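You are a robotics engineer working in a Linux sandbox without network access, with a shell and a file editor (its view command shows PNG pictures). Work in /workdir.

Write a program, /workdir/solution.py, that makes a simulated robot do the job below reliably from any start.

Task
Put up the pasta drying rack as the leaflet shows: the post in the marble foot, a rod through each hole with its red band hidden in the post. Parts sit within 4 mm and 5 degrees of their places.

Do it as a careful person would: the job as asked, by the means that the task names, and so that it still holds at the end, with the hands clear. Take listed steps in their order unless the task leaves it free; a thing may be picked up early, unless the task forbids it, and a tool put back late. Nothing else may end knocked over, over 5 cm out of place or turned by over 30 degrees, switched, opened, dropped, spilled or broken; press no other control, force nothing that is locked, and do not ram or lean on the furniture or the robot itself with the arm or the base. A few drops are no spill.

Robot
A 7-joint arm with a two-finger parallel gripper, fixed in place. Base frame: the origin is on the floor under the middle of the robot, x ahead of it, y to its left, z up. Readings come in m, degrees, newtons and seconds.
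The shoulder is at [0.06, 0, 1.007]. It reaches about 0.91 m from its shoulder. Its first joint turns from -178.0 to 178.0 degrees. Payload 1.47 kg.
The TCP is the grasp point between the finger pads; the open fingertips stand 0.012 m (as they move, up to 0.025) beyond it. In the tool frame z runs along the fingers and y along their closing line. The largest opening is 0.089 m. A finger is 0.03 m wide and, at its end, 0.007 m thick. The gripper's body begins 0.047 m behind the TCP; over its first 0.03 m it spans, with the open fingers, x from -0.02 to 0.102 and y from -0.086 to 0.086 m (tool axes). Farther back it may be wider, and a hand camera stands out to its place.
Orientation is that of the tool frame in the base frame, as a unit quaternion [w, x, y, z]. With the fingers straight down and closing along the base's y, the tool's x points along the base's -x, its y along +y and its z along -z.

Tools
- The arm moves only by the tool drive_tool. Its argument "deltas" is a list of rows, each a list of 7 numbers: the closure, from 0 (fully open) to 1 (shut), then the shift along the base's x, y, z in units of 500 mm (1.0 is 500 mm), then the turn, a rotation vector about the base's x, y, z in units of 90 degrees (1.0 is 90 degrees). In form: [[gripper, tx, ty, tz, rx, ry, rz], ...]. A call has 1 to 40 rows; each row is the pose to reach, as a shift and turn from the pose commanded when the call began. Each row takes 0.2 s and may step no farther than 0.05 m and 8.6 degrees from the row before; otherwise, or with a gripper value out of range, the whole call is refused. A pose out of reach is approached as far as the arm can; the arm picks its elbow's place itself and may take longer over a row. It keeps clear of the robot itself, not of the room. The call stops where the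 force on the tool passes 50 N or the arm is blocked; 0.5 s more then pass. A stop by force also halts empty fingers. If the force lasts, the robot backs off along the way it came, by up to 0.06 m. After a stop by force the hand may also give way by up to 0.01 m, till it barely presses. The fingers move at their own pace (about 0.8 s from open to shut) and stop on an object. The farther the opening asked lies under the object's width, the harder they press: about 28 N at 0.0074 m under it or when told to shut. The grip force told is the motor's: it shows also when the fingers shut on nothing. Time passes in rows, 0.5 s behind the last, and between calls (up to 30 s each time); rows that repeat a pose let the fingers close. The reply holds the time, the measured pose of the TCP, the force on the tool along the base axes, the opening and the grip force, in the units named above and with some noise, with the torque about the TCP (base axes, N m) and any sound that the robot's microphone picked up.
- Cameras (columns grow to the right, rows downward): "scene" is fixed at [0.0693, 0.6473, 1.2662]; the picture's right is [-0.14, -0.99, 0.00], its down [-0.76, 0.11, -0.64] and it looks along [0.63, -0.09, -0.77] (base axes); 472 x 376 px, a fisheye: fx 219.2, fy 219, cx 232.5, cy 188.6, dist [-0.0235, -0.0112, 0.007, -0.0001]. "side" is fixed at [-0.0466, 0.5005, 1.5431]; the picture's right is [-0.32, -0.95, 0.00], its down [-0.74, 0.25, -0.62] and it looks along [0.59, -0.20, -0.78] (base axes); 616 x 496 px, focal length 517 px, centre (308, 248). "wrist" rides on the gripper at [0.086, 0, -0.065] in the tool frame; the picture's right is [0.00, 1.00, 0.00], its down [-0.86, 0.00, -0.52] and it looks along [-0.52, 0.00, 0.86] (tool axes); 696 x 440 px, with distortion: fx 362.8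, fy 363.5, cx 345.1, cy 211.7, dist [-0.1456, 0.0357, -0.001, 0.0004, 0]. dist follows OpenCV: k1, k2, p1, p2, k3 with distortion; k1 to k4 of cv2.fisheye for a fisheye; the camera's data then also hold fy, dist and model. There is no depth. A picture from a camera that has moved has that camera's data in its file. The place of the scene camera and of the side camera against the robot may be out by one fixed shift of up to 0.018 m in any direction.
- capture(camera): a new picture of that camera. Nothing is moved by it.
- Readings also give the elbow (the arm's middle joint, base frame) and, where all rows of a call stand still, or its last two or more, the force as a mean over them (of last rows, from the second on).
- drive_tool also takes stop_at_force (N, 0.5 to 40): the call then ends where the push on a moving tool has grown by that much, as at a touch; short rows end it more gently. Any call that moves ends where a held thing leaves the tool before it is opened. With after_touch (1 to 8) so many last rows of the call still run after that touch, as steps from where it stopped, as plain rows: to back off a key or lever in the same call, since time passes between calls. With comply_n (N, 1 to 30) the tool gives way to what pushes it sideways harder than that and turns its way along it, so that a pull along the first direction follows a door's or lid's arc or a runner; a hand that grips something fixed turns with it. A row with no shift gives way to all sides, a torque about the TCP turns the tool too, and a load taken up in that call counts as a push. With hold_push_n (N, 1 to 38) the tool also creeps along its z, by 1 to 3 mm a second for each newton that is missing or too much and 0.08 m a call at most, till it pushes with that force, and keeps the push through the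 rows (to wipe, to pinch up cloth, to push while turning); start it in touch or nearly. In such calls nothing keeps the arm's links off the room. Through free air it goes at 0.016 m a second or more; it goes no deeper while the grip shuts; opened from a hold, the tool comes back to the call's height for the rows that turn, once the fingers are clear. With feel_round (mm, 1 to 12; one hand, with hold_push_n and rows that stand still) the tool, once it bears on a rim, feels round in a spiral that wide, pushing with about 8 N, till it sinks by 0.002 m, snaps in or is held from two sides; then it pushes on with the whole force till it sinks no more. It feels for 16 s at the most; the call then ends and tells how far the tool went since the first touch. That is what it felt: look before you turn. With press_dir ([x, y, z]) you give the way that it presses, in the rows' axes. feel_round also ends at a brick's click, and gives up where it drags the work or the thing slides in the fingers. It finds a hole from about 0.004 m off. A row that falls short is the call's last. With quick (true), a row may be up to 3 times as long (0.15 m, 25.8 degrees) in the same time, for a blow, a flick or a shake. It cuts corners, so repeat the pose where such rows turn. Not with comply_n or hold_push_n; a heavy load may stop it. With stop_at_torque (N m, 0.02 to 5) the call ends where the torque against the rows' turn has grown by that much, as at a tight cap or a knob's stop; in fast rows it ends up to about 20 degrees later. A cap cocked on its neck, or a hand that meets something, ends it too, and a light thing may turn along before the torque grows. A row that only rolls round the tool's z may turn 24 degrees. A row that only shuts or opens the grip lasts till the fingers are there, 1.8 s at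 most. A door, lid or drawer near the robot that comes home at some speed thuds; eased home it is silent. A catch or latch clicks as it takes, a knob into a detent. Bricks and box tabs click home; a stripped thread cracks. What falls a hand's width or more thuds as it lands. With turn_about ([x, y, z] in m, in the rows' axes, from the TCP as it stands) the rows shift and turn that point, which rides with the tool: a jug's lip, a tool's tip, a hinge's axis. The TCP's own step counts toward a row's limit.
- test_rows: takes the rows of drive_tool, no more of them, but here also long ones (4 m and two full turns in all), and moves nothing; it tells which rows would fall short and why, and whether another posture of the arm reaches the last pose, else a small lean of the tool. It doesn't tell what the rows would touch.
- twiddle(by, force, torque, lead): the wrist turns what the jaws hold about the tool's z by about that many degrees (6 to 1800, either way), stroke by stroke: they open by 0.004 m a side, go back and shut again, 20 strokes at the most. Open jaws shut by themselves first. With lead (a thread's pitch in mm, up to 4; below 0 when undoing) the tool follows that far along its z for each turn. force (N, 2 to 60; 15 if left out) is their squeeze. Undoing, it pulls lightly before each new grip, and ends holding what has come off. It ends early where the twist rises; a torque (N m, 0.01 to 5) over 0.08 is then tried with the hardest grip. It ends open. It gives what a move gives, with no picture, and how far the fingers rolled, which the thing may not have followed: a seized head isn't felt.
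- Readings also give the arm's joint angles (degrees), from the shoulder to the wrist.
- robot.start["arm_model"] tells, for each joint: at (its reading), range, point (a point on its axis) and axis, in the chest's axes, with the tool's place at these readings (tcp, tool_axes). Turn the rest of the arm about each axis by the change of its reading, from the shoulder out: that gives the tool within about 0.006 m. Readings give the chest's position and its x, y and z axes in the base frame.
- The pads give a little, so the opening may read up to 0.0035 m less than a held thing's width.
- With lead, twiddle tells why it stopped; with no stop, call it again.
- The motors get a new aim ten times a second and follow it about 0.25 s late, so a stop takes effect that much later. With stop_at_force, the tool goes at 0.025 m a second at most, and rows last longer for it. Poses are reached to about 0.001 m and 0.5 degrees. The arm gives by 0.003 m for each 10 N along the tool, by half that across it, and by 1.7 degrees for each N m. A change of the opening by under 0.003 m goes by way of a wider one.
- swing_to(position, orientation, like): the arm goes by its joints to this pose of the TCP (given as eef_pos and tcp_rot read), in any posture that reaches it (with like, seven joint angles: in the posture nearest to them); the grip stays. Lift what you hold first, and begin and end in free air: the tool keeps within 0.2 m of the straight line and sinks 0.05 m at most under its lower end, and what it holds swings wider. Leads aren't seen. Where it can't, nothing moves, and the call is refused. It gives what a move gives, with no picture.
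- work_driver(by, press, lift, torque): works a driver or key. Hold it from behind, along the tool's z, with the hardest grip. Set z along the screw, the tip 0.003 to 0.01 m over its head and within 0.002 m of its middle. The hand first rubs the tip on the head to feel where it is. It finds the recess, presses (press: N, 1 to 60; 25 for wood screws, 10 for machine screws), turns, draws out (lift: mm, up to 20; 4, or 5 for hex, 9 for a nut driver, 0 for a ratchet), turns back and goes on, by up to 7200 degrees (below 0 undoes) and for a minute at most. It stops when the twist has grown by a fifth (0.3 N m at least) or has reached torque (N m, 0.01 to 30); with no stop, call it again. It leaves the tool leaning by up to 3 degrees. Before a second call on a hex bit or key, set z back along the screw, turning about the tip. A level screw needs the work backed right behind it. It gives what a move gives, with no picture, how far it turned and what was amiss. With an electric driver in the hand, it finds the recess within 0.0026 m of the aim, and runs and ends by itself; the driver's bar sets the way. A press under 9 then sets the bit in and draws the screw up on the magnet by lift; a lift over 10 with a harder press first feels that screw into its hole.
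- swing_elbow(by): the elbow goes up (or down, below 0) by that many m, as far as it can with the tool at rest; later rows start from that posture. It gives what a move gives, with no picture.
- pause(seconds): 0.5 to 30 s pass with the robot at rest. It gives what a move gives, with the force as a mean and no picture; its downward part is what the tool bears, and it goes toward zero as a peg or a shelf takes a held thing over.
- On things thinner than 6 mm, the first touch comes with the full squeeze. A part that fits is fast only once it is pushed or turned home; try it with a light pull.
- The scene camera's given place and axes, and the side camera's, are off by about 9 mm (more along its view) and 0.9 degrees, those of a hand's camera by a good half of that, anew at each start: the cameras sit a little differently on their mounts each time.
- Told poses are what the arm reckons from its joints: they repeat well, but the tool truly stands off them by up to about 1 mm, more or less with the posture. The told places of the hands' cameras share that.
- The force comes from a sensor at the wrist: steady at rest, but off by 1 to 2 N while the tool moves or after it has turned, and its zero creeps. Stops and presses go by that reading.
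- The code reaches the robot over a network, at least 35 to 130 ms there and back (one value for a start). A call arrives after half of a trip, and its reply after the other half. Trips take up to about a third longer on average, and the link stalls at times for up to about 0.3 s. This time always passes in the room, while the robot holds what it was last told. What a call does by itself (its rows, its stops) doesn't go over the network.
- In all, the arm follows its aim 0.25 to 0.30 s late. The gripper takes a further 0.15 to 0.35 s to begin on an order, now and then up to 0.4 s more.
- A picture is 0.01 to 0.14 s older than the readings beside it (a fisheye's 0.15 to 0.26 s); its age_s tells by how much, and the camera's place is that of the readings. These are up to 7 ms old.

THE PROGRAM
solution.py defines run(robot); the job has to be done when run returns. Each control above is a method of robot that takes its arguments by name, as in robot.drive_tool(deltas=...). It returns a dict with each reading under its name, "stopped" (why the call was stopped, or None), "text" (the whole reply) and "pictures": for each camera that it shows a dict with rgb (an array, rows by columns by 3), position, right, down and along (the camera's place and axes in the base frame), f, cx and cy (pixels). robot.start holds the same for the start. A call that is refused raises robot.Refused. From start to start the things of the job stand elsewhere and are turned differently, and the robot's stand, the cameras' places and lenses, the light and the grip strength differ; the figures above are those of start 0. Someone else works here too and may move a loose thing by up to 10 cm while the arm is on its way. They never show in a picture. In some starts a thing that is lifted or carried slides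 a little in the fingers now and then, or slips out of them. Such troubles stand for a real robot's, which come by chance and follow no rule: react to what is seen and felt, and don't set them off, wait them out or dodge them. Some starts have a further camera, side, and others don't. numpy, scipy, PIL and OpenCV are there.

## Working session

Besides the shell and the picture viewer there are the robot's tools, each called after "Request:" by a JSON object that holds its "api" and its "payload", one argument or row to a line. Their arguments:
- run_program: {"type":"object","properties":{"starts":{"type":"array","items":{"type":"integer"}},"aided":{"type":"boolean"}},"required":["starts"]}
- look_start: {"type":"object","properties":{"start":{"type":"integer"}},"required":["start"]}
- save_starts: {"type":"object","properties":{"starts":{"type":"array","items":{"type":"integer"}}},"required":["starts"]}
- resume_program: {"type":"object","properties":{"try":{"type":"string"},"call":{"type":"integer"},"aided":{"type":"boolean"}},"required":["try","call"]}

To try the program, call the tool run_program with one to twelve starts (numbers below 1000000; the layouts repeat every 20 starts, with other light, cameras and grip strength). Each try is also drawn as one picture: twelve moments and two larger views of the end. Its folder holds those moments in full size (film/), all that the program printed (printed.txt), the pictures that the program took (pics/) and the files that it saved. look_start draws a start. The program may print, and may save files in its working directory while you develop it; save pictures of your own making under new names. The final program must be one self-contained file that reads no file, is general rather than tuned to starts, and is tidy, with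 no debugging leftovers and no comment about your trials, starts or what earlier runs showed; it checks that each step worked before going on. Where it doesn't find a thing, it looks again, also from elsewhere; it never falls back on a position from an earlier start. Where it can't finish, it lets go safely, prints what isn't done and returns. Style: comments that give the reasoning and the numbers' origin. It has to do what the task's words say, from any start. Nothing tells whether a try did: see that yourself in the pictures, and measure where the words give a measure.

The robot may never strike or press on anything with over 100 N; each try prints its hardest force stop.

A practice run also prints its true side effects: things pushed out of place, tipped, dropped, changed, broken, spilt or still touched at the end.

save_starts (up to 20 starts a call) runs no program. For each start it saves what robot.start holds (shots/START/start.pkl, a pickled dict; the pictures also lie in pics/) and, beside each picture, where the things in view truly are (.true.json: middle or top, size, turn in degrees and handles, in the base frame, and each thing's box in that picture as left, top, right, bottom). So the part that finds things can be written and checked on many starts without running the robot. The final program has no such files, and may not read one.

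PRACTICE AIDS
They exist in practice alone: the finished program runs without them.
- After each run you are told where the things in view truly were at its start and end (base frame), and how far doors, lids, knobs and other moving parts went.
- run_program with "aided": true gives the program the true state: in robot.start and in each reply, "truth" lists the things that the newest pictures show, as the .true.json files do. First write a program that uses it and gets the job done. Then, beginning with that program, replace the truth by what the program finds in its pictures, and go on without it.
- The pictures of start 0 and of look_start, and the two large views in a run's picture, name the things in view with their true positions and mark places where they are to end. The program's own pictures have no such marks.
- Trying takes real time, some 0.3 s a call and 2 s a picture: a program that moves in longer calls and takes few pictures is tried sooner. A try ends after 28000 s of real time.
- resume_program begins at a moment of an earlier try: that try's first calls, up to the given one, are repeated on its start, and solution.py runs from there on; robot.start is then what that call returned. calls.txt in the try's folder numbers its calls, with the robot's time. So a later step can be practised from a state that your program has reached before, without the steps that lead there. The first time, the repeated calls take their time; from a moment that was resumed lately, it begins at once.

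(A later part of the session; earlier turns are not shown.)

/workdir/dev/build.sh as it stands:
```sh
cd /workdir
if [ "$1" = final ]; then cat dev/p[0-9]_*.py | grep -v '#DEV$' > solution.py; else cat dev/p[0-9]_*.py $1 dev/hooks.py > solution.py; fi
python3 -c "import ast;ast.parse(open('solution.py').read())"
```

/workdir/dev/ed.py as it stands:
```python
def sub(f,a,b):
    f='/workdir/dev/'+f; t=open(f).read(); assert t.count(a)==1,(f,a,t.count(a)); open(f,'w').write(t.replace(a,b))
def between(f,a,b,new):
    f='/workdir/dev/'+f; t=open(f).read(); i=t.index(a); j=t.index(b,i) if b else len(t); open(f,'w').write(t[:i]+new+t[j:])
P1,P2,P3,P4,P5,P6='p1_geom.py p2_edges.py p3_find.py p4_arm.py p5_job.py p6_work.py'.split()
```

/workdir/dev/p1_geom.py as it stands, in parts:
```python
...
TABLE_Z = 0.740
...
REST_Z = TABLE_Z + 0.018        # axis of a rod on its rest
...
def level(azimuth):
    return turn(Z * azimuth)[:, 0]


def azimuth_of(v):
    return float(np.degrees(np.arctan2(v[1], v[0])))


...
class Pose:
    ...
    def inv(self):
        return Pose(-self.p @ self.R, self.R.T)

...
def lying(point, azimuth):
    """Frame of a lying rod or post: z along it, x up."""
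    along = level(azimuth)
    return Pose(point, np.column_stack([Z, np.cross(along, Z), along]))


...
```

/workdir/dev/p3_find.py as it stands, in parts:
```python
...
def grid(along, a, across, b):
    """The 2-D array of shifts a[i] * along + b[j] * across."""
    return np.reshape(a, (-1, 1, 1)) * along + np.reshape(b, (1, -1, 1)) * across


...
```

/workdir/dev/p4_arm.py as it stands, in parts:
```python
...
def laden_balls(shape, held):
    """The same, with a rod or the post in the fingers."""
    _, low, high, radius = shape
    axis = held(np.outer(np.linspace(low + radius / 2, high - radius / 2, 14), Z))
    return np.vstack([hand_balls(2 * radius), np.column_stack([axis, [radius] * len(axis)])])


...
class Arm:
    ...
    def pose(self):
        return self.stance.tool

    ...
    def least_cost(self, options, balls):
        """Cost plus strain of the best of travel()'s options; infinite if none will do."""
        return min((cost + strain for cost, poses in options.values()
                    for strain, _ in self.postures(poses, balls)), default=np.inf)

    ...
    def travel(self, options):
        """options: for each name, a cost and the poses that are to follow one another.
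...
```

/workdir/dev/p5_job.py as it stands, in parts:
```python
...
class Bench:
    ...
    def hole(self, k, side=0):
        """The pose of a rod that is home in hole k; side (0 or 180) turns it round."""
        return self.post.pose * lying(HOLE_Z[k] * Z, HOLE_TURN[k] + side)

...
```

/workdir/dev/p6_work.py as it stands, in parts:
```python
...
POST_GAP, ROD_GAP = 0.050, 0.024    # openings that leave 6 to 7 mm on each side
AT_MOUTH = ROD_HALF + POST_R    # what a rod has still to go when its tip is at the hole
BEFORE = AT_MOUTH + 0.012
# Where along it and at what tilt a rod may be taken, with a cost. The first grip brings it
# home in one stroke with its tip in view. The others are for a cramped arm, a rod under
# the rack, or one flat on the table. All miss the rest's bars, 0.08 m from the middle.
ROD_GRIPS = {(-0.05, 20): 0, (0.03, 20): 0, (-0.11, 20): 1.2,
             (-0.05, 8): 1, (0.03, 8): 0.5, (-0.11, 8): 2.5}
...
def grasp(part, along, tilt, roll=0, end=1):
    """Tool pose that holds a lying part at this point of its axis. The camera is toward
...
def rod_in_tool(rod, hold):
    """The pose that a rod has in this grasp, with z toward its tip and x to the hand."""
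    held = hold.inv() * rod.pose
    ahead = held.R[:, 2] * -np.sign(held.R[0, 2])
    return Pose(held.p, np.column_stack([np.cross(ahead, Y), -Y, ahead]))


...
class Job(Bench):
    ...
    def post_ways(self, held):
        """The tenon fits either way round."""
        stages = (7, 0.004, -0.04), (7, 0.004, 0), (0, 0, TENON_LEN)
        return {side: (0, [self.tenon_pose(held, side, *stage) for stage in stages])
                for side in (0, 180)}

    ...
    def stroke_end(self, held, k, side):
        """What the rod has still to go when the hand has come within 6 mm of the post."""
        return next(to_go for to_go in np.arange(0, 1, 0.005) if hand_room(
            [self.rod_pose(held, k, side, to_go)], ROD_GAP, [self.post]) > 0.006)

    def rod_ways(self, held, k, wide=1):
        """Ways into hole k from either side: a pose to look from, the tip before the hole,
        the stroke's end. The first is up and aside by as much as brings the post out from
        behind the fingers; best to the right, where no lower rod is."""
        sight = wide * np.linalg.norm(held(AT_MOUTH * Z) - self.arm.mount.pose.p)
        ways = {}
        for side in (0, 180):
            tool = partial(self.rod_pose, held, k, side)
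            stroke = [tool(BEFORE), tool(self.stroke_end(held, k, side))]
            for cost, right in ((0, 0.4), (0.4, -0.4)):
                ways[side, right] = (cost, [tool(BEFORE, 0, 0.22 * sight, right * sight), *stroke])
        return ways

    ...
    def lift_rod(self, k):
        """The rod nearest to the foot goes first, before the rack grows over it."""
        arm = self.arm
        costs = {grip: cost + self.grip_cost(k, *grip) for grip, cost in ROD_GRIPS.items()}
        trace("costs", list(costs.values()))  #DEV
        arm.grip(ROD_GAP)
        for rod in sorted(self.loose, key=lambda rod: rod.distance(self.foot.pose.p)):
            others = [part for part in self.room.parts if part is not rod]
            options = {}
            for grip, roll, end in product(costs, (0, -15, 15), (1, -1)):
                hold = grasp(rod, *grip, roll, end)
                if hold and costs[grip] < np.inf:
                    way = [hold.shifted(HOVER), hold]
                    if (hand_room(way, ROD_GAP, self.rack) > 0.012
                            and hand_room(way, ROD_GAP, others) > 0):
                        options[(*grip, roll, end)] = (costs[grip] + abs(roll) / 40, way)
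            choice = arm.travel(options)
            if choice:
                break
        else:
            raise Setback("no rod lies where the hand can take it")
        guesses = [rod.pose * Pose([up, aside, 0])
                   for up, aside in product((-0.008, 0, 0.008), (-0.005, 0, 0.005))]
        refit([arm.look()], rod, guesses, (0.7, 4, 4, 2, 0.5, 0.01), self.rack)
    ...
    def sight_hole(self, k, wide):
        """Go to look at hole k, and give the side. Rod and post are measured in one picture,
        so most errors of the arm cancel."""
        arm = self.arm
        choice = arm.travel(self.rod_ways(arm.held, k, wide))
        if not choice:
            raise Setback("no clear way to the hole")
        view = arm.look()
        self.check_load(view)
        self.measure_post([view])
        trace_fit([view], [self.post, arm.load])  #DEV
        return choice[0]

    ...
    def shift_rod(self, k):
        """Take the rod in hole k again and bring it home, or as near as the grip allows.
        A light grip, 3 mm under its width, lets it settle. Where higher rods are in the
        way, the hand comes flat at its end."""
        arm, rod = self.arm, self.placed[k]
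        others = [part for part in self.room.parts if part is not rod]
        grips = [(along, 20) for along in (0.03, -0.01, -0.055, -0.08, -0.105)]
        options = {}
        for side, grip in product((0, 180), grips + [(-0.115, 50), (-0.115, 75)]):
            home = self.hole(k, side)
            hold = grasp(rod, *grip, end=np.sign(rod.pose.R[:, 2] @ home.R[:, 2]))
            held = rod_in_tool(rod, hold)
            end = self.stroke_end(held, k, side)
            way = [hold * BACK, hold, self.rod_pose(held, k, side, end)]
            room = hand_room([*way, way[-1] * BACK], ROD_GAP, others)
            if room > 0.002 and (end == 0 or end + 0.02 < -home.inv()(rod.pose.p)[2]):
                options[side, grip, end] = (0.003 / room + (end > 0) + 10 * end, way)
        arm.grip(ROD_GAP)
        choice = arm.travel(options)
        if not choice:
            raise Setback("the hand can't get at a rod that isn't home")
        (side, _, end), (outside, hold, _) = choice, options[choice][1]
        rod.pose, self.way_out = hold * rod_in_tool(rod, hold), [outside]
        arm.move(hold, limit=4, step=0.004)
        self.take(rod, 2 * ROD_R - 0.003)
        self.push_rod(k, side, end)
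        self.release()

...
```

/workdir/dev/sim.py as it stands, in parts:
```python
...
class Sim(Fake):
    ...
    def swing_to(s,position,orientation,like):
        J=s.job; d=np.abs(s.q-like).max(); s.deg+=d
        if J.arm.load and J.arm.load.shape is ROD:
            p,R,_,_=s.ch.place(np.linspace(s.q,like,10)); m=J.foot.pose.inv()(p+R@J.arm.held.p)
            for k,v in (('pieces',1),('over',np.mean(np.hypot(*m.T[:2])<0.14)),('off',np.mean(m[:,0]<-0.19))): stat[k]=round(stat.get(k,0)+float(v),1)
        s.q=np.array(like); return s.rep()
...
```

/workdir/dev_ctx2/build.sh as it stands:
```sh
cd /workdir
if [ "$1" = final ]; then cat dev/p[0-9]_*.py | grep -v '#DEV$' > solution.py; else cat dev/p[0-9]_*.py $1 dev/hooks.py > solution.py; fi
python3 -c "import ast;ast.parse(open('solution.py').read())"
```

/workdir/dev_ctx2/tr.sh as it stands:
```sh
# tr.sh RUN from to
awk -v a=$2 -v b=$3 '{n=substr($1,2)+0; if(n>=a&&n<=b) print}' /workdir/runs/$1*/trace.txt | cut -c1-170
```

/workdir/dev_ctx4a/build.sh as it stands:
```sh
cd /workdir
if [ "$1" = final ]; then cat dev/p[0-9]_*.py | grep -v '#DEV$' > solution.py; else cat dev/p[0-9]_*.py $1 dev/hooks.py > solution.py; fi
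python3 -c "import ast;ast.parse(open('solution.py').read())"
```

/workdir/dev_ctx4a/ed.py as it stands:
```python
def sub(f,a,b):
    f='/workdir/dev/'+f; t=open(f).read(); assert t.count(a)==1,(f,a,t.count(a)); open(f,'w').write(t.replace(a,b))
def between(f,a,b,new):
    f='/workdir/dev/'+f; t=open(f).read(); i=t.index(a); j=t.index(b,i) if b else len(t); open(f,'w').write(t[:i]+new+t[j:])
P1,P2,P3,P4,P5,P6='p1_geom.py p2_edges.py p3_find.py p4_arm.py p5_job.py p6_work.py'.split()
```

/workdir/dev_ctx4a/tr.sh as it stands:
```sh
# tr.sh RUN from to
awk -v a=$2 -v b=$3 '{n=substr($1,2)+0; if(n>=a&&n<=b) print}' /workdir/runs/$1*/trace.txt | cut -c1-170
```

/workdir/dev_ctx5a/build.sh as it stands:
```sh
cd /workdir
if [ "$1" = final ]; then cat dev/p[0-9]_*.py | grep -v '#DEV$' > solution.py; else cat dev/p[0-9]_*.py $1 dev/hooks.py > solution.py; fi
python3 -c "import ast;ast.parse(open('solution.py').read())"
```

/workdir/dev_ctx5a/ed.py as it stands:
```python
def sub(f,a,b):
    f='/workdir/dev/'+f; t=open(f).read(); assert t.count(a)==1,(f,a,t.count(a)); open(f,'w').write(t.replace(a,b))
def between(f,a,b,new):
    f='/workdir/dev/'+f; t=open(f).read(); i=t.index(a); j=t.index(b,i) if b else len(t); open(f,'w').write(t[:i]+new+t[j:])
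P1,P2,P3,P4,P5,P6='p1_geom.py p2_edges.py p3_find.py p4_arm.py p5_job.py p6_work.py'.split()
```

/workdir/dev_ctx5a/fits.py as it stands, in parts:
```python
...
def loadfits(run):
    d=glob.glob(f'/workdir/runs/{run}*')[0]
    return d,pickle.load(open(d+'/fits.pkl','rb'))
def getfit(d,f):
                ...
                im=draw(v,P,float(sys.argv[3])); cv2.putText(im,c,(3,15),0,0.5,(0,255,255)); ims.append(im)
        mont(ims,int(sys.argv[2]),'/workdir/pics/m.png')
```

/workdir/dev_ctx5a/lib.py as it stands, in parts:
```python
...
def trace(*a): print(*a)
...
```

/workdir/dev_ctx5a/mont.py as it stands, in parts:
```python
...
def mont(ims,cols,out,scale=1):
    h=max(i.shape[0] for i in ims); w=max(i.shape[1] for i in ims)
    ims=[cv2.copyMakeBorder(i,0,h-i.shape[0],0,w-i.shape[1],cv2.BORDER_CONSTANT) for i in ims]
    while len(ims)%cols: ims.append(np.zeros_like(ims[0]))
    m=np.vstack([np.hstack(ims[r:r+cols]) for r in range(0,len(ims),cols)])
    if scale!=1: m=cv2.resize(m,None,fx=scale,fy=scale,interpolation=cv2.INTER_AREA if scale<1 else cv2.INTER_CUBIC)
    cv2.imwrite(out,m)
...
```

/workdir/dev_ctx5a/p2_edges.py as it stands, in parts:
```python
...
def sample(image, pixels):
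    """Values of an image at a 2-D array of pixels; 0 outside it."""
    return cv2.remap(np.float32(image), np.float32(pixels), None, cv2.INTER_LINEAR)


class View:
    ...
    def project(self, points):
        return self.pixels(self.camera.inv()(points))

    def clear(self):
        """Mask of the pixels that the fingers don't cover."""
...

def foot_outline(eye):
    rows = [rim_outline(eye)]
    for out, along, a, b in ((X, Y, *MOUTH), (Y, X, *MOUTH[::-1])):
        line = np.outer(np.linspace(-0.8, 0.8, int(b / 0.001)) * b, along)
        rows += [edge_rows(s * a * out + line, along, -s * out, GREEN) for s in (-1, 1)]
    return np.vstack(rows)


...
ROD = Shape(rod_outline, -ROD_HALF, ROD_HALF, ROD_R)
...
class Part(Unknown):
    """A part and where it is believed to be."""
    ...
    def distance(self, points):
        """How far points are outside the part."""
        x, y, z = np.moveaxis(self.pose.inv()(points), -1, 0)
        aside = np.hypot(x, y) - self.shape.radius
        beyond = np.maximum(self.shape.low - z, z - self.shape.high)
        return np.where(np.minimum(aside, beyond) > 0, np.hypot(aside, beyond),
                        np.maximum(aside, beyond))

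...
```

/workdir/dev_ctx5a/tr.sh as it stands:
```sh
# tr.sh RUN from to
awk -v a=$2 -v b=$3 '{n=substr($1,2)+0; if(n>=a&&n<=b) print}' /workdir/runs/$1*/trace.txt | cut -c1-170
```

```bash
cd /workdir; cat > dev/t23.py <<'EOF'
from fits import *
ims=[]
for run in sys.argv[1:]:
    d,F=loadfits(run)
    f=[f for f in F if f['parts'][0][0]=='foot_outline' and len(f['views'])>3][-1]
    V,P=getfit(d,f); foot=P[0]; h=round(azimuth_of(foot.pose.R[:,0])/45)*45
    pts=np.r_[foot.pose.p[:2],TABLE_Z]+grid(-level(h),np.arange(-.45,.4,.002),-level(h+90),np.arange(-.6,.6,.002))
    im=np.zeros((*pts.shape[:2],3))
    for v in V[::-1]:
        px=v.project(pts); m=sample(v.clear(),px)>.99; im[m]=sample(v.rgb,px)[m]
    im=np.ascontiguousarray(np.uint8(im[...,::-1]))
    for x in (.2,.3): cv2.line(im,(0,int((.45+x)/.002)),(600,int((.45+x)/.002)),(0,255,0))
    cv2.putText(im,run,(3,15),0,0.5,(0,255,255)); ims.append(im)
mont(ims,3,'/workdir/pics/m.png')
EOF
python3 dev/t23.py 014_start40 014_start41 014_start42 014_start45 014_start46 012_start38
```

```text
(no output)
```

View /workdir/pics/m.png

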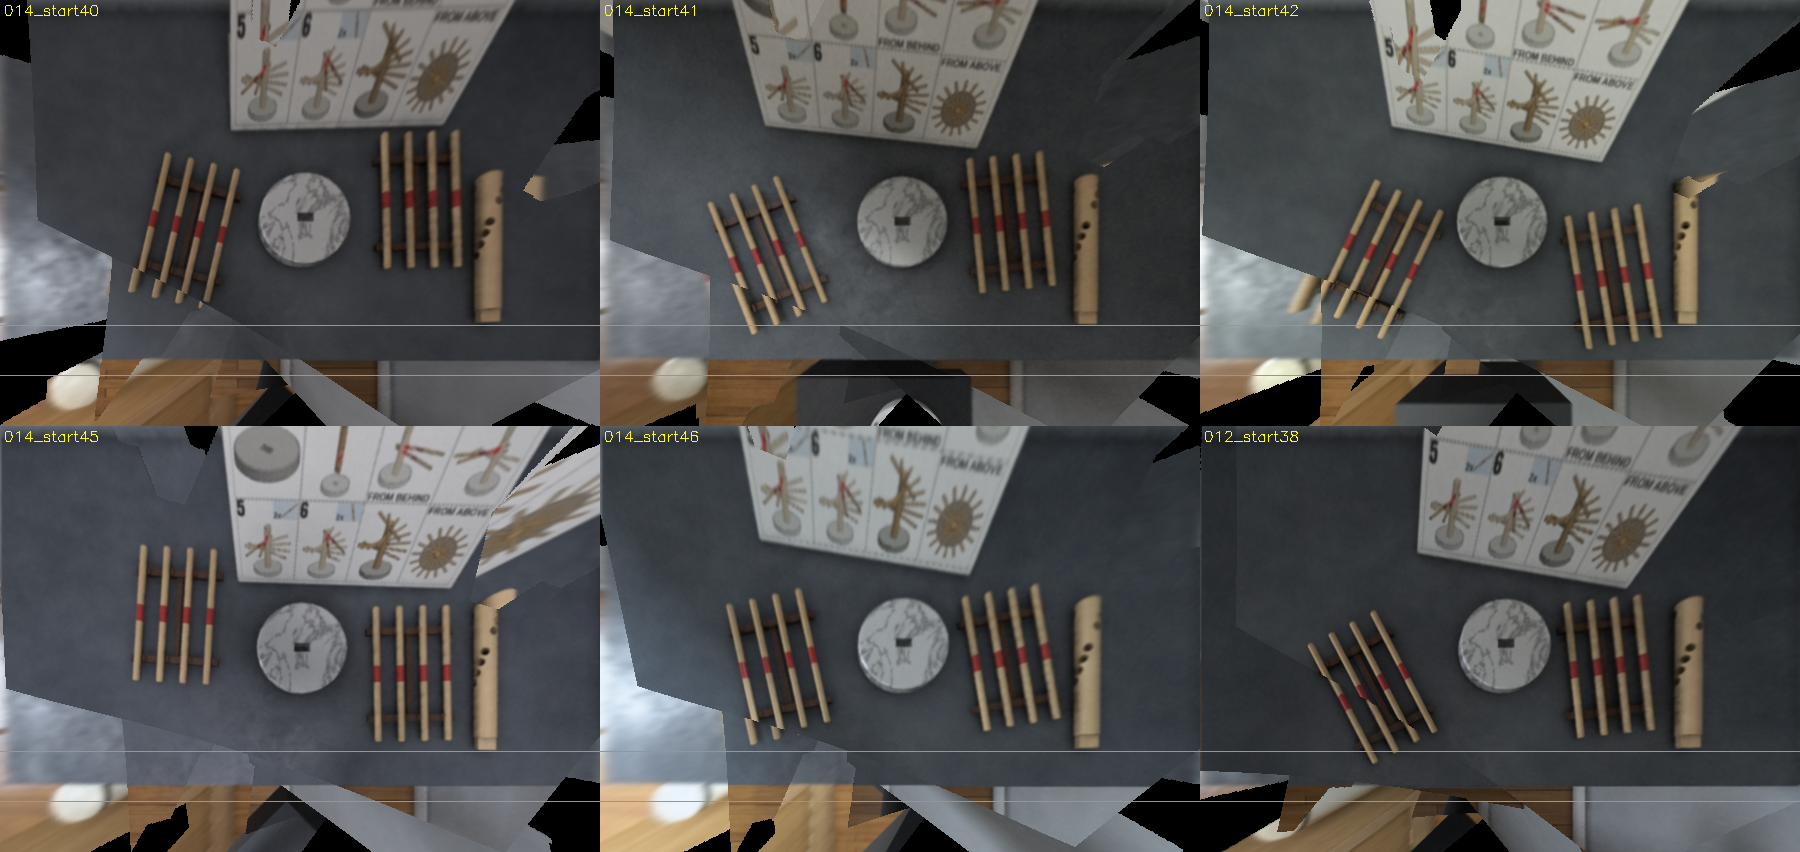

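```bash
cd /workdir; cat > /tmp/e.py <<'EOF'
from ed import *
between(P6,"    def rod_ways(self","            others = [part for part in self.room.parts if part is not rod]",'''    def rod_ways(self, held, k, side, wide=1):
        """Ways into hole k: a pose to look from, the tip before the hole, the stroke's end.
        The first is up and aside by as much as brings the post out from behind the
        fingers; best to the right, where no lower rod is."""
        sight = wide * np.linalg.norm(held(AT_MOUTH * Z) - self.arm.mount.pose.p)
        tool = partial(self.rod_pose, held, k, side)
        stroke = [tool(BEFORE), tool(self.stroke_end(held, k, side))]
        return {right: (cost, [tool(BEFORE, 0, 0.22 * sight, right * sight), *stroke])
                for cost, right in ((0, 0.4), (0.4, -0.4))}

    def grip_cost(self, k, side, grip):
        """How ill a grip suits hole k: the strain, and 1 more if it takes a second stroke."""
        rod = Part(ROD, lying(REST_Z * Z, 0))
        held = rod_in_tool(rod, grasp(rod, *grip))
        strain = self.arm.least_cost(self.rod_ways(held, k, side), laden_balls(ROD, held))
        return ROD_GRIPS[grip] + strain + (self.stroke_end(held, k, side) > 0)

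    def carry_cost(self, k, side, rod):
        """A long way leads over the rack, where a rod that falls is hard to get back.
        From one side to the other costs about as much as a second stroke."""
        return 4 * np.linalg.norm((self.hole(k, side)(-BEFORE * Z) - rod.pose.p)[:2])

    def lift_rod(self, k):
        """Of the rods handy for this hole, the one nearest to the foot goes first, before
        the rack grows over it."""
        arm = self.arm
        grip_costs = {entry: self.grip_cost(k, *entry) for entry in product(SIDES, ROD_GRIPS)}
        trace("costs", list(grip_costs.values()))  #DEV

        def cost(rod, *grips):
            return min(grip_costs[side, grip] + self.carry_cost(k, side, rod)
                       for side, grip in product(SIDES, grips))

        arm.grip(ROD_GAP)
        for rod in sorted(self.loose, key=lambda rod: (
                cost(rod, *ROD_GRIPS) + 5 * rod.distance(self.foot.pose.p))):
''')
sub(P6,"product(costs, (0, -15, 15), (1, -1))","product(ROD_GRIPS, (0, -15, 15), (1, -1))")
sub(P6,"if hold and costs[grip] < np.inf:","if hold and cost(rod, grip) < np.inf:")
sub(P6,"(costs[grip] + abs(roll) / 40, way)","(cost(rod, grip) + abs(roll) / 40, way)")
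sub(P6,'''        choice = arm.travel(self.rod_ways(arm.held, k, wide))
''','''        choice = arm.travel({
            (side, right): (cost + self.carry_cost(k, side, arm.load), way) for side in SIDES
            for right, (cost, way) in self.rod_ways(arm.held, k, side, wide).items()})
''')
sub(P6,'''                for side in (0, 180)}''','''                for side in SIDES}''')
sub(P6,"product((0, 180), grips","product(SIDES, grips")
sub(P6,'''BEFORE = AT_MOUTH + 0.012
''','''BEFORE = AT_MOUTH + 0.012
SIDES = (0, 180)                # the post fits either way round, and so does a rod
''')
sub(P6,'''        """The tenon fits either way round."""
''','''        """Ways into the socket: over it, at its rim, home."""
''')
EOF
cd dev; PYTHONPATH=.:$PYTHONPATH python3 /tmp/e.py; cd ..; sed -i 's/m\[:,0\]<-0.19/m[:,0]<-0.25/' dev/sim.py
(python3 dev/sim.py -v 2 5 16 | grep -v ^left | uniq) > /tmp/a.txt 2>&1 & (python3 dev/sim.py -v 0 3 9 | grep -v ^left | uniq) > /tmp/b.txt 2>&1; wait; cat /tmp/a.txt /tmp/b.txt | grep -E "==|calls|Setback|Trace|Error|travel \(-?0\.[0-9]+, [0-9]+, |0\.4\)" | cut -c1-170 | awk '/^travel/{printf "%s | ", substr($0,8); n++; if(n%2==0) print ""; next} {print}'
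```

```text
== start 2 8 rods travel (25, 0) 0.08 [-54  -8  59  76   2 114 144] 1
(-0.05, 20, 0, 1) 0.74 [ -23  -21   67  155    3   25 -114] 1 | (0, 0.4) 0.52 [ 46  -2  -3 119 -15  77 -42] 2 | 
(-0.05, 20, 0, 1) 0.64 [ 81  -1 -39 145 -36  33 -82] 1 | (0, 0.4) 0.38 [ 43 -28   1 141 -18  75 -61] 3 | 
(-0.05, 20, 0, 1) 0.91 [ 83   7 -38 136 -26  33 -87] 1 | (0, 0.4) 0.76 [ 28 -59   7 157 -13  77 -99] 2 | 
(-0.05, 20, 15, 1) 2.57 [-46 -14   7 158  42  41 100] 1 | (0, 0.4) 1.87 [  29  -80  -12  161  -27   85 -132] 2 | 
(-0.05, 8, 0, 1) 2.44 [-13 -13 -22 156   1  30 134] 1 | (0, 0.4) 1.28 [-55 -52  18 145  20  80 133] 2 | 
(-0.05, 20, 0, -1) 1.1 [-20  21  -2 110 -10  65 -26] 1 | (0, 0.4) 1.08 [-35 -32  -5 135  16  68 111] 2 | 
(-0.05, 20, 0, -1) 0.96 [-25  25  -2 103 -11  67 -30] 1 | (0, 0.4) 0.91 [-20  -8 -18 109  17  76  92] 2 | 
(-0.05, 20, 0, -1) 0.94 [20 33  5 93 13 67 43] 2 | (180, 0.4) 0.84 [ 32  20   6  67 -12 108 -31] 1 | 
   calls 233 deg 3988 {1: 26, 'max': 2.57, 2: 13, (0.03, True): 7, 'pieces': 27.0, 'over': 0.0, 'off': 0.0, 3: 1, (0.035, False): 1} cpu 59
== start 5 8 rods travel (-25, 0) 0.11 [  55   -4  -35   76    1  113 -149] 1
(-0.05, 20, 0, 1) 0.99 [  83   21  -13  119  -13   22 -137] 2 | (180, 0.4) 0.43 [ 92  12  -6 101 -13  79 -45] 2 | 
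(-0.05, 20, 15, 1) 1.68 [-29   0  56 145  47  27 122] 1 | (0, -0.4) 1.0 [13 23  5 82 10 89 39] 2 | 
(-0.05, 20, 0, 1) 1.78 [  85   25  -11  113  -14   26 -132] 2 | (180, 0.4) 0.98 [ 73 -38   6 147 -16  67 -95] 2 | 
(-0.05, 20, 0, 1) 1.93 [ -6   0  33 148  27  13 135] 1 | (180, 0.4) 1.57 [  63  -57   -3  156  -16   66 -137] 3 | 
(-0.05, 20, 0, 1) 1.92 [-12   3  33 144  25  15 131] 1 | (180, 0.4) 1.76 [ -8 -56  25 148  34  70 135] 1 | 
(-0.05, 20, 0, 1) 1.26 [-26   7  41 140  18  17 130] 1 | (180, 0.4) 1.08 [ 30 -27 -12 132  10  61 127] 1 | 
(-0.05, 20, 0, 1) 2.14 [  85   29   -7  106  -17   30 -128] 2 | (180, 0.4) 2.09 [ 35  -2 -20 104  19  73  99] 3 | 
(-0.05, 20, 0, 1) 2.35 [  90   34  -10   98  -13   34 -127] 1 | (180, 0.4) 2.29 [19 25 -2 64 21 92 84] 3 | 
   calls 252 deg 5558 {1: 24, 'max': 2.35, 2: 15, (0.03, True): 7, 'pieces': 30.0, 'over': 2.4, 'off': 0.0, (0.018, True): 1, 3: 3} cpu 49
== start 16 8 rods travel (-25, 0) 0.06 [  37   -3  -18   76    2  114 -150] 1
(-0.05, 20, 0, -1) 0.47 [-20  17  -2 115  -6  65 -17] 1 | (180, 0.4) 0.44 [-29  33  -3  71  18  86  53] 2 | 
(-0.05, 20, 0, -1) 0.56 [ 23  20  -3 111   0  68  -2] 2 | (0, 0.4) 0.3 [ 26 -46  15 152  -8  78 -73] 2 | 
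(-0.05, 20, 0, -1) 1.39 [ 21  20   4 111   0  68   3] 2 | (0, 0.4) 0.91 [ 48 -77  -4 161 -24  96 -90] 1 | 
(0.03, 20, 0, -1) 2.26 [-22   8  -9 128  -9  60 -24] 2 | (180, 0.4) 1.17 [ -4  39   1  53   5 105  20] 3 | 
(0.03, 20, 0, -1) 2.53 [-28  12  -8 122 -10  61 -28] 2 | (180, 0.4) 1.46 [  4  35   0  57   1 107   5] 2 | 
(-0.05, 20, 0, -1) 1.4 [-26  28 -10 100  -6  68 -31] 2 | (0, 0.4) 1.28 [-47 -31  -6 133  16  72 100] 2 | 
(-0.05, 20, 0, -1) 1.12 [ 23  21   8 109   0  68   8] 2 | (180, 0.4) 1.03 [ 29  26  -4  61  -4 110 -20] 2 | 
(-0.05, 20, 0, -1) 1.16 [ 35  22   0 107   4  68  10] 1 | (180, 0.4) 0.95 [ 24   4  12  89 -11 103 -32] 1 | 
   calls 306 deg 4195 {1: 37, 'max': 2.53, 2: 18, (0.03, True): 8, 'pieces': 21.0, 'over': 0.0, 'off': 0.0, 3: 1} cpu 58
== start 0 8 rods travel (-25, 0) 0.09 [  37   -3  -18   76    2  114 -150] 1
(-0.05, 20, 0, 1) 0.89 [  73   17  -15  125  -13   20 -139] 2 | (180, 0.4) 0.28 [ 74  17  -4  95 -17  76 -58] 2 | 
(-0.05, 20, 0, 1) 0.52 [  79   21  -16  119  -12   23 -136] 1 | (180, 0.4) 0.4 [ 69  -6  -1 123 -22  65 -79] 2 | 
(-0.05, 20, 0, 1) 1.65 [  77   24  -10  113  -16   27 -129] 2 | (180, 0.4) 0.8 [  55  -27    0  141  -19   55 -114] 2 | 
(-0.11, 20, 0, 1) 3.12 [  6  22  16 119   5  21 150] 1 | (180, 0.4) 1.76 [  57  -51  -18  150  -23   61 -151] 3 | 
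(-0.05, 20, 0, 1) 1.7 [ 14  33   6  99  10  29 145] 1 | (180, 0.4) 1.61 [-28 -27  39 130  33  58 130] 2 | 
(-0.05, 20, 0, 1) 1.32 [ 11  37   6  93  11  32 141] 1 | (180, 0.4) 1.15 [ 19   0  -8 105  18  63 116] 2 | 
(-0.05, 20, 0, 1) 1.69 [  9  41   5  85  12  36 137] 2 | (180, 0.4) 1.06 [  0  29  16  63  11  83 102] 2 | 
(-0.05, 20, 0, 1) 2.61 [  82   29  -12  105  -13   30 -128] 1 | (180, -0.4) 2.53 [ 0  0  9 96 19 87 75] 3 | 
   calls 226 deg 4822 {1: 21, 'max': 3.12, 2: 15, (0.03, True): 7, 'pieces': 26.0, 'over': 1.9, 'off': 2.5, (0.035, False): 1, 3: 2} cpu 39
== start 3 8 rods travel (25, 0) 0.1 [-54  -8  59  76   2 114 144] 1
(-0.05, 20, 0, -1) 0.61 [  0  19  -2 113   2  67   2] 1 | (180, 0.4) 0.45 [ 26 -23  -8 140 -23  70 -61] 1 | 
(-0.05, 20, 0, -1) 1.0 [ -2  20   4 111   1  67   8] 2 | (180, 0.4) 0.53 [   3  -52    3  157  -17   69 -100] 1 | 
(-0.05, 20, 0, 1) 2.04 [-81   8  38 139  22  20 118] 1 | (180, 0.4) 1.87 [   2  -71  -17  162  -30   74 -135] 3 | 
(-0.05, 20, 0, 1) 2.16 [-79  13  32 132  18  23 118] 1 | (180, 0.4) 2.05 [-68 -51  11 153  23  63 134] 2 | 
(-0.05, 20, 0, -1) 1.33 [-36  54   0  55 -10  86 -31] 2 | (180, 0.4) 1.28 [-50 -24  -9 133  14  62 114] 1 | 
(-0.05, 20, 0, 1) 1.15 [-71  22  17 116  18  31 112] 1 | (180, 0.4) 0.99 [-39   0 -21 105  20  74  91] 1 | 
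(-0.05, 20, 0, -1) 2.04 [  7  21   0 109   5  68  10] 1 | (180, 0.4) 1.68 [-52  24  -4  67  21  91  77] 3 | 
(-0.05, 20, 0, -1) 1.17 [ 10  23   0 106   6  68  14] 1 | (0, 0.4) 0.93 [ 30   0 -14  95 -15  97 -50] 1 | 
   calls 264 deg 5361 {1: 31, 'max': 2.75, 2: 13, (0.03, True): 7, 'pieces': 24.0, 'over': 3.6, 'off': 1.2, (0.018, False): 1, 3: 2} cpu 65
== start 9 8 rods travel (-25, 0) 0.06 [  38   -4  -19   76    2  114 -150] 1
(-0.05, 20, 0, -1) 0.98 [54 60  1 45  1 94  9] 2 | (180, 0.4) 0.43 [ 72  17  -1  95 -18  76 -58] 1 | 
(-0.05, 20, 0, 1) 0.53 [  79   12  -15  133  -11   15 -150] 1 | (180, 0.4) 0.43 [ 70  -6  -2 123 -22  65 -79] 2 | 
(-0.05, 20, 0, 1) 1.62 [ 18  22   8 118  10  21 150] 2 | (180, 0.4) 1.53 [  63  -27   -7  141  -23   57 -111] 3 | 
(-0.05, 20, 0, 1) 1.72 [ 11  25  11 114   8  23 147] 2 | (180, 0.4) 1.68 [  60  -35  -21  144  -23   52 -150] 2 | 
(-0.05, 20, 0, 1) 1.62 [  8  28  10 108  10  26 142] 1 | (180, 0.4) 1.53 [-29 -27  39 130  34  58 130] 2 | 
(-0.05, 20, 0, 1) 1.26 [  6  31   8 102  12  29 137] 1 | (180, 0.4) 1.07 [ 18   0  -8 105  18  63 116] 1 | 
(-0.05, 20, 0, 1) 2.01 [  89   15  -20  129   -9   17 -146] 1 | (180, 0.4) 1.94 [12 28 -3 62 21 85 98] 3 | 
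(-0.05, 20, 0, 1) 2.67 [  92   18  -18  124  -11   20 -140] 1 | (180, -0.4) 2.6 [ 0  0  9 96 19 87 75] 3 | 
   calls 262 deg 6193 {1: 27, 'max': 2.8, 2: 14, (0.03, True): 6, 'pieces': 33.0, 'over': 5.4, 'off': 0.0, (0.035, False): 1, 3: 3, (0.018, True): 1} cpu 46
```

```bash
cd /workdir; cat > /tmp/e.py <<'EOF'
from ed import *
between(P6,"    def carry_cost(self","    def lift_rod",'''    def carry_cost(self, k, side, rod):
        """How far round the post the rod has to go, in units of 100 degrees. A long way
        leads over the rack, where a rod that falls is hard to get back."""
        _, aside, beyond = self.hole(k, side).inv()(rod.pose.p)
        return abs(azimuth_of([-beyond, aside])) / 100

''')
sub(P6,"+ 5 * rod.distance(self.foot.pose.p)","+ 2 * rod.distance(self.foot.pose.p)")
EOF
cd dev; PYTHONPATH=.:$PYTHONPATH python3 /tmp/e.py; cd ..
(python3 dev/sim.py 0 1 2 3 4 5 6 7 8 9| grep -v ^left | uniq) > /tmp/a.txt 2>&1 & (python3 dev/sim.py 10 11 12 13 14 15 16 17 18 19 | grep -v ^left | uniq) > /tmp/b.txt 2>&1; wait; cat /tmp/a.txt /tmp/b.txt
```

```text
== start 0 8 rods The rack is up.
   calls 245 deg 6040 {1: 22, 'max': 2.8, 2: 18, (0.03, True): 8, 'pieces': 24.0, 'over': 3.5, 'off': 0.0, 3: 2} cpu 43
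== start 1 8 rods The rack is up.
   calls 249 deg 3768 {1: 31, 'max': 2.25, 2: 12, (0.03, True): 8, 'pieces': 22.0, 'over': 1.8, 'off': 0.0, 3: 1} cpu 63
== start 2 8 rods The rack is up.
   calls 231 deg 4127 {1: 27, 'max': 2.47, 2: 12, (0.03, True): 7, 'pieces': 25.0, 'over': 0.0, 'off': 0.0, (0.035, False): 1, 3: 1} cpu 58
== start 3 8 rods Setback: a rod doesn't stay in the middle.
The rack is up.
   calls 300 deg 6564 {1: 34, 'max': 2.75, 2: 18, (0.03, True): 7, 'pieces': 25.0, 'over': 1.7, 'off': 0.0, (0.035, False): 1, 3: 2} cpu 70
== start 4 8 rods The rack is up.
   calls 229 deg 4794 {1: 18, 'max': 1.91, 2: 17, (0.03, True): 8, 3: 3, 'pieces': 25.0, 'over': 0.0, 'off': 0.0} cpu 42
== start 5 8 rods The rack is up.
   calls 309 deg 7534 {1: 31, 'max': 2.07, 2: 22, (0.03, True): 7, 3: 1, 'pieces': 29.0, 'over': 0.7, 'off': 0.5, (0.018, True): 1} cpu 50
== start 6 8 rods The rack is up.
   calls 265 deg 6478 {1: 26, 'max': 2.34, 2: 19, (0.03, True): 8, 'pieces': 24.0, 'over': 1.1, 'off': 0.0, 3: 1} cpu 42
== start 7 8 rods The rack is up.
   calls 257 deg 5337 {1: 24, 'max': 2.76, 2: 18, 3: 2, (0.03, True): 7, 'pieces': 22.0, 'over': 1.1, 'off': 0.0, (0.018, True): 1} cpu 57
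== start 8 8 rods The rack is up.
   calls 251 deg 4617 {1: 29, 'max': 2.33, 2: 14, (0.03, True): 8, 'pieces': 23.0, 'over': 0.0, 'off': 0.0, 3: 1} cpu 57
== start 9 8 rods The rack is up.
   calls 236 deg 5252 {1: 19, 'max': 2.8, 2: 18, (0.03, True): 7, 'pieces': 22.0, 'over': 0.4, 'off': 0.0, (0.018, True): 1, 3: 3} cpu 40
== start 10 8 rods The rack is up.
   calls 238 deg 5111 {1: 21, 'max': 1.91, 2: 17, (0.03, True): 8, 'pieces': 23.0, 'over': 0.6, 'off': 0.0, 3: 2} cpu 44
== start 11 8 rods The rack is up.
   calls 247 deg 5043 {1: 26, 'max': 4.43, 2: 15, (0.03, True): 7, 'pieces': 24.0, 'over': 0.0, 'off': 1.9, (0.035, False): 1, 3: 1} cpu 44
== start 12 8 rods The rack is up.
   calls 261 deg 3848 {1: 29, 'max': 2.15, 2: 15, (0.03, True): 7, 'pieces': 23.0, 'over': 0.0, 'off': 0.0, (0.018, True): 1, 3: 2} cpu 50
== start 13 8 rods The rack is up.
   calls 246 deg 5169 {1: 21, 'max': 3.53, 2: 21, (0.03, True): 6, 'pieces': 21.0, 'over': 0.1, 'off': 0.0, (0.035, False): 1, (0.018, True): 1} cpu 46
== start 14 8 rods The rack is up.
   calls 238 deg 5080 {1: 20, 'max': 4.96, 2: 19, (0.03, True): 7, 'pieces': 23.0, 'over': 0.2, 'off': 0.3, (0.035, False): 1, 3: 1} cpu 44
== start 15 8 rods The rack is up.
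   calls 266 deg 3970 {1: 31, 'max': 2.09, 2: 17, (0.03, True): 8, 'pieces': 21.0, 'over': 0.0, 'off': 0.0} cpu 64
== start 16 8 rods The rack is up.
   calls 260 deg 3637 {1: 28, 'max': 2.25, 2: 17, (0.03, True): 8, 'pieces': 21.0, 'over': 0.0, 'off': 0.0, 3: 1} cpu 49
== start 17 8 rods The rack is up.
   calls 243 deg 4777 {1: 25, 'max': 2.07, 2: 16, (0.03, True): 7, 'pieces': 23.0, 'over': 0.0, 'off': 0.0, (0.035, False): 1, 3: 1} cpu 58
== start 18 8 rods The rack is up.
   calls 254 deg 6439 {1: 22, 'max': 4.42, 2: 18, (0.03, True): 7, 'pieces': 33.0, 'over': 0.4, 'off': 0.0, (0.018, True): 1, 3: 2} cpu 39
== start 19 8 rods The rack is up.
   calls 253 deg 4720 {1: 34, 'max': 3.57, 2: 12, (0.03, True): 7, 'pieces': 19.0, 'over': 0.0, 'off': 0.0, (0.018, True): 1} cpu 57
```

```bash
cd /workdir; (python3 dev/sim.py -v 11 14 | grep -v ^left | uniq) > /tmp/a.txt 2>&1 & (python3 dev/sim.py -v 0 18 | grep -v ^left | uniq) > /tmp/b.txt 2>&1; wait; cat /tmp/a.txt /tmp/b.txt | grep -E "==|calls|Setback|Trace|Error|travel \(-?0\.[0-9]+, [0-9]+, |0\.4\)" | cut -c1-170 | awk '/^travel/{printf "%s | ", substr($0,8); n++; if(n%2==0) print ""; next} {print}'; sh dev/tr.sh 014_start49 113 135;  sh dev/tr.sh 014_start49 196 222; sh dev/tr.sh 014_start37 32 66
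```

```text
== start 11 8 rods travel (-25, 0) 0.07 [  46   -4  -27   76    2  114 -149] 1
(-0.05, 20, 0, -1) 0.76 [50 30  2 95  0 73  2] 2 | (180, 0.4) 0.39 [ 82  -3 -10 121 -19  72 -55] 1 | 
(-0.05, 20, 0, -1) 0.42 [58 31 -1 94  2 74  4] 2 | (180, 0.4) 0.19 [ 74 -29  -5 143 -24  68 -78] 1 | 
(-0.05, 20, 0, -1) 0.98 [59 32  3 93  1 74  9] 2 | (180, 0.4) 0.51 [  53  -52   -2  156  -19   64 -122] 1 | 
(-0.05, 20, 0, 1) 1.77 [-25   8  33 137  26  25 104] 1 | (180, 0.4) 1.6 [  62  -63  -30  153  -36   68 -151] 3 | 
(-0.05, 20, 0, 1) 1.57 [-23  14  28 129  21  28 105] 2 | (180, 0.4) 0.93 [  0 -31   1 139  17  58 129] 2 | 
(-0.05, 20, 0, 1) 0.81 [-18  19  20 120  19  32 104] 1 | (180, 0.4) 0.64 [ 13  -7 -14 113  18  67 105] 2 | 
(-0.05, 20, 0, 1) 1.06 [-13  25  12 110  20  36 101] 2 | (180, 0.4) 0.49 [ 4 17 -5 78 21 84 87] 1 | 
(0.03, 20, 0, 1) 1.64 [  88    8  -18  139  -14   14 -147] 1 | (0, 0.4) 0.58 [ 67  13  -7  82 -14  96 -53] 1 | 
   calls 244 deg 5046 {1: 26, 'max': 4.43, 2: 15, (0.03, True): 7, 'pieces': 21.0, 'over': 0.0, 'off': 0.0, (0.035, False): 1, 3: 1} cpu 44
== start 14 8 rods travel (-25, 0) 0.06 [  46   -4  -27   76    2  114 -149] 1
(-0.05, 20, 0, -1) 0.74 [46 35  3 87  6 75 21] 2 | (180, 0.4) 0.42 [ 71   4  -2 112 -19  72 -59] 1 | 
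(-0.05, 20, 0, -1) 0.63 [49 39  4 80  6 77 25] 2 | (180, 0.4) 0.26 [ 68 -19  -4 136 -23  64 -82] 1 | 
(-0.05, 20, 0, -1) 1.03 [53 45  3 71  7 80 29] 2 | (180, 0.4) 0.62 [  53  -40   -4  150  -21   58 -121] 1 | 
(-0.05, 20, 0, -1) 1.49 [57 51  3 60  8 84 32] 2 | (180, 0.4) 1.19 [  67  -51  -34  147  -37   62 -149] 2 | 
(-0.05, 20, 0, 1) 1.3 [ -3  15  22 130  10  18 142] 1 | (180, 0.4) 1.15 [-28 -27  30 132  31  60 122] 2 | 
(-0.05, 20, 0, 1) 0.84 [ -4  18  18 124  13  21 136] 2 | (180, 0.4) 0.66 [ 28   0 -25 106  19  66 108] 3 | 
(-0.05, 20, 0, 1) 1.1 [ -2  21  12 118  16  24 129] 2 | (180, 0.4) 0.49 [-9 27 19 66 11 84 96] 2 | 
(-0.05, 20, 0, 1) 1.3 [ -3  25  10 111  16  28 126] 2 | (180, -0.4) 0.68 [-1  0  2 97 18 90 67] 3 | 
   calls 240 deg 4983 {1: 19, 'max': 4.96, 2: 19, (0.03, True): 7, 'pieces': 23.0, 'over': 0.7, 'off': 0.0, (0.035, False): 1, 3: 2} cpu 40
== start 0 8 rods travel (-25, 0) 0.09 [  37   -3  -18   76    2  114 -150] 1
(-0.05, 20, 0, 1) 0.88 [  73   17  -15  125  -13   20 -139] 2 | (180, 0.4) 0.27 [ 74  17  -4  95 -17  76 -58] 2 | 
(-0.05, 20, 0, 1) 0.42 [  79   21  -16  119  -12   23 -136] 1 | (180, 0.4) 0.3 [ 69  -6  -1 123 -22  65 -79] 2 | 
(-0.05, 20, 0, 1) 1.41 [  77   24  -10  113  -16   27 -129] 2 | (180, 0.4) 0.56 [  55  -27    0  141  -19   55 -114] 2 | 
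(-0.05, 20, 0, 1) 1.69 [  79   29   -8  105  -16   31 -126] 2 | (180, 0.4) 0.87 [  58  -35  -20  144  -22   52 -151] 2 | 
(-0.11, 20, 0, 1) 2.75 [  9  22  13 119   8  21 147] 1 | (180, 0.4) 1.45 [-19 -31  23 134  28  62 126] 3 | 
(-0.05, 20, 0, 1) 1.04 [ 13  33   8  99   8  29 146] 1 | (180, 0.4) 0.87 [ 20   0  -9 105  18  63 116] 2 | 
(-0.05, 20, 0, 1) 1.39 [ 13  37   4  93  12  32 140] 2 | (180, 0.4) 0.66 [  0  29  16  63  11  83 103] 2 | 
(-0.05, 20, 0, 1) 1.46 [ 11  41   2  85  15  37 136] 2 | (180, -0.4) 0.83 [ 0  0  8 96 19 87 75] 3 | 
   calls 245 deg 6040 {1: 22, 'max': 2.8, 2: 18, (0.03, True): 8, 'pieces': 24.0, 'over': 3.5, 'off': 0.0, 3: 2} cpu 41
== start 18 8 rods travel (-25, 0) 0.08 [  46   -4  -27   76    2  114 -149] 1
(-0.05, 20, 0, 1) 0.58 [ 31  13  19 131   9  16 149] 2 | (180, 0.4) 0.52 [ 68  13  -1 101 -18  73 -62] 2 | 
(-0.05, 20, 0, 1) 0.74 [ 49  11   7 134  14  15 151] 1 | (180, 0.4) 0.49 [ 64 -10  -2 127 -23  62 -84] 2 | 
(-0.05, 20, 0, 1) 0.98 [ 75   9 -12 137  20  14 153] 1 | (180, 0.4) 0.76 [  56  -29   -8  142  -23   54 -119] 2 | 
(-0.05, 20, 0, -1) 1.66 [68 56  0 51 -1 92 -3] 2 | (180, 0.4) 1.17 [  87  -49  -47  139  -47   64 -140] 2 | 
(-0.05, 20, 0, 1) 1.27 [  1  21  17 119  12  23 135] 1 | (180, 0.4) 1.17 [-40 -23  45 125  34  59 124] 2 | 
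(-0.05, 20, 0, 1) 1.33 [  3  25  11 112  15  27 129] 2 | (180, 0.4) 0.64 [ 11   6  -5  98  19  66 111] 2 | 
(-0.05, 20, 0, 1) 1.24 [  2  29   8 105  17  31 125] 2 | (180, 0.4) 0.63 [ 3 39  6 45 15 91 99] 2 | 
(-0.05, 20, 0, 1) 1.31 [  1  34   7  96  16  35 122] 2 | (180, -0.4) 0.68 [ 0  6  5 88 18 90 72] 3 | 
   calls 254 deg 6394 {1: 22, 'max': 4.42, 2: 19, (0.03, True): 7, 'pieces': 33.0, 'over': 0.4, 'off': 0.0, (0.035, False): 1, 3: 1} cpu 40
#113 rod <0.3 -0.3 -1.1 | 0.04 -0.08 0.00> 0.7583 67 1
#116 travel [180 0.4] 0.47 [63 -27 -7 141 -23 56 -112] 3
#117 stopped: the held thing left the tool [0.4, -0.2, -0.5]
#117 !! Setback: the part has left the fingers.
#120 travel [44.99 0] 0.09 [-8 7 35 89 13 74 118] 1
#123 travel [-44.69 0] 0.41 [80 5 -25 90 -15 74 -118] 1
#126 post <-0.0 0.5 0.1 | -0.02 -0.01 0.03> [535.5 406.3 771.7] 261 0.8582
#126    sits 0 [-0.4325 -0.1009 2.242] -0.2346 105 0.9238
#126    sits 1 [0.3297 0.2198 -0.232] 0.0384 108 0.8611
#126 travel [-25 15] 0.54 [66 -4 -12 86 -5 92 -142] 1
#129 survey <534.8 406.2 771.6 | -0.00 0.00 44.98> <639.3 527.6 740.0 | 0.00 0.00 50.25> 6 [0.5354 0.4063 0.8887]
#129 travel [-80 0] 0.09 [40 18 -7 80 -2 81 -88] 1
#132 travel [-10.01 0] 0.22 [105 -17 -52 107 -22 64 -151] 1
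#135 post <-0.1 0.4 -0.2 | 0.02 -0.06 -0.12> [535.8 406.1 771.5] 142 0.8169
#135    sits 0 [-0.3984 -0.1832 2.777] -0.0522 53 1
#135 travel [180 [-0.105 20] 0] 0.51 [64 40 -8 62 -14 83 -71] 1
#199 post <0.0 0.2 -0.2 | -0.01 0.04 0.12> [535.6 406.2 771.6] 129 0.9147
#199    sits 3 [0.3264 -0.9349 -0.9456] 0.4293 61 0.8525
#199 costs [0.4345 1.363 1.605 1.455 2.031 2.96]
#199 travel [-0.05 20 0 1] 0.56 [5 28 12 108 10 25 140] 1
#202 rod <-0.2 6.6 -1.3 | -1.10 -0.25 0.00> 0.756 67 0.2537
#202 !! Setback: the rod is no longer where it lay.
#203 travel [44.99 0] 0.1 [-7 7 34 89 13 74 118] 1
#206 travel [-44.76 0] 0.41 [79 4 -24 91 -15 74 -117] 1
#209 post <-0.2 0.1 0.4 | 0.06 0.02 0.10> [535.7 406.4 772.1] 207 0.8696
#209    sits 0 [0.483 -0.4612 -0.1018] 0.3963 102 0.9412
#209    sits 1 [0.3429 0.0409 -0.1135] 0.002 96 0.8333
#209    sits 2 [0.2272 -0.0901 -0.772] 0.4336 82 0.8659
#209    sits 3 [-0.3121 0.0136 -1.249] 0.0033 116 0.8793
#209 travel [-25 15] 0.54 [65 -4 -12 86 -5 92 -142] 1
#212 survey <534.8 406.2 771.6 | -0.00 0.00 44.98> <639.3 527.6 740.0 | 0.00 0.00 50.25> 4 [0.5355 0.4064 0.8891]
#212 costs [0.8158 1.713 1.963 1.816 2.337 3.32]
#212 travel [-0.05 20 0 1] 1.32 [13 28 5 109 12 23 148] 2
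#216 rod <7.2 -3.7 -5.9 | -0.31 -0.59 -0.00> 0.7597 67 1
#219 travel [180 0.4] 0.46 [-29 -26 40 129 33 58 129] 1
#32 !! Setback: the part has left the fingers.
#35 travel [25 0] 0.11 [25 0 -39 71 -3 115 151] 1
#38 travel [25 0] 0.01 [20 0 -34 71 -3 115 150] 1
#41 survey <515.2 -91.3 771.9 | 0.00 0.00 0.27> <660.4 -115.5 740.0 | 0.00 0.00 -7.87> 8 [0.462 -0.4491 0.756]
#41 travel [40.13 0] 0.11 [-34 16 -22 93 6 70 132] 1
#44 post [0.4616 -0.4471 0.7582] 0.9944
#45 travel [0.09 -35] 1.11 [-38 57 -4 54 -18 95 141] 1
#48 post <0.5 -1.1 -0.0 | 0.02 0.29 -0.00> 89 0.3146
#48 !! Setback: the post is no longer where it lay.
#49 travel [25 0] 0.47 [9 0 -23 71 -3 115 151] 1
#52 travel [25 0] 0.93 [7 0 -21 71 -4 115 151] 1
#55 survey <514.9 -90.6 771.9 | 0.00 0.00 0.16> <660.4 -115.5 740.0 | 0.00 0.00 -7.87> 8 [0.5126 -0.4462 0.7572]
#55 travel [56.33 0] 0.09 [-41 24 -10 80 4 74 117] 1
#58 post [0.5133 -0.4458 0.7582] 0.9792
#58 travel [0.115 -5] 2.2 [-41 43 -2 75 -2 64 137] 1
#61 post <0.6 -0.9 -0.6 | -0.14 0.31 0.01> 138 0.9565
#64 travel 180 2.33 [-76 -24 53 160 140 60 45] 1
```

```bash
cd /workdir; sh dev/build.sh
```

```text
(no output)
```

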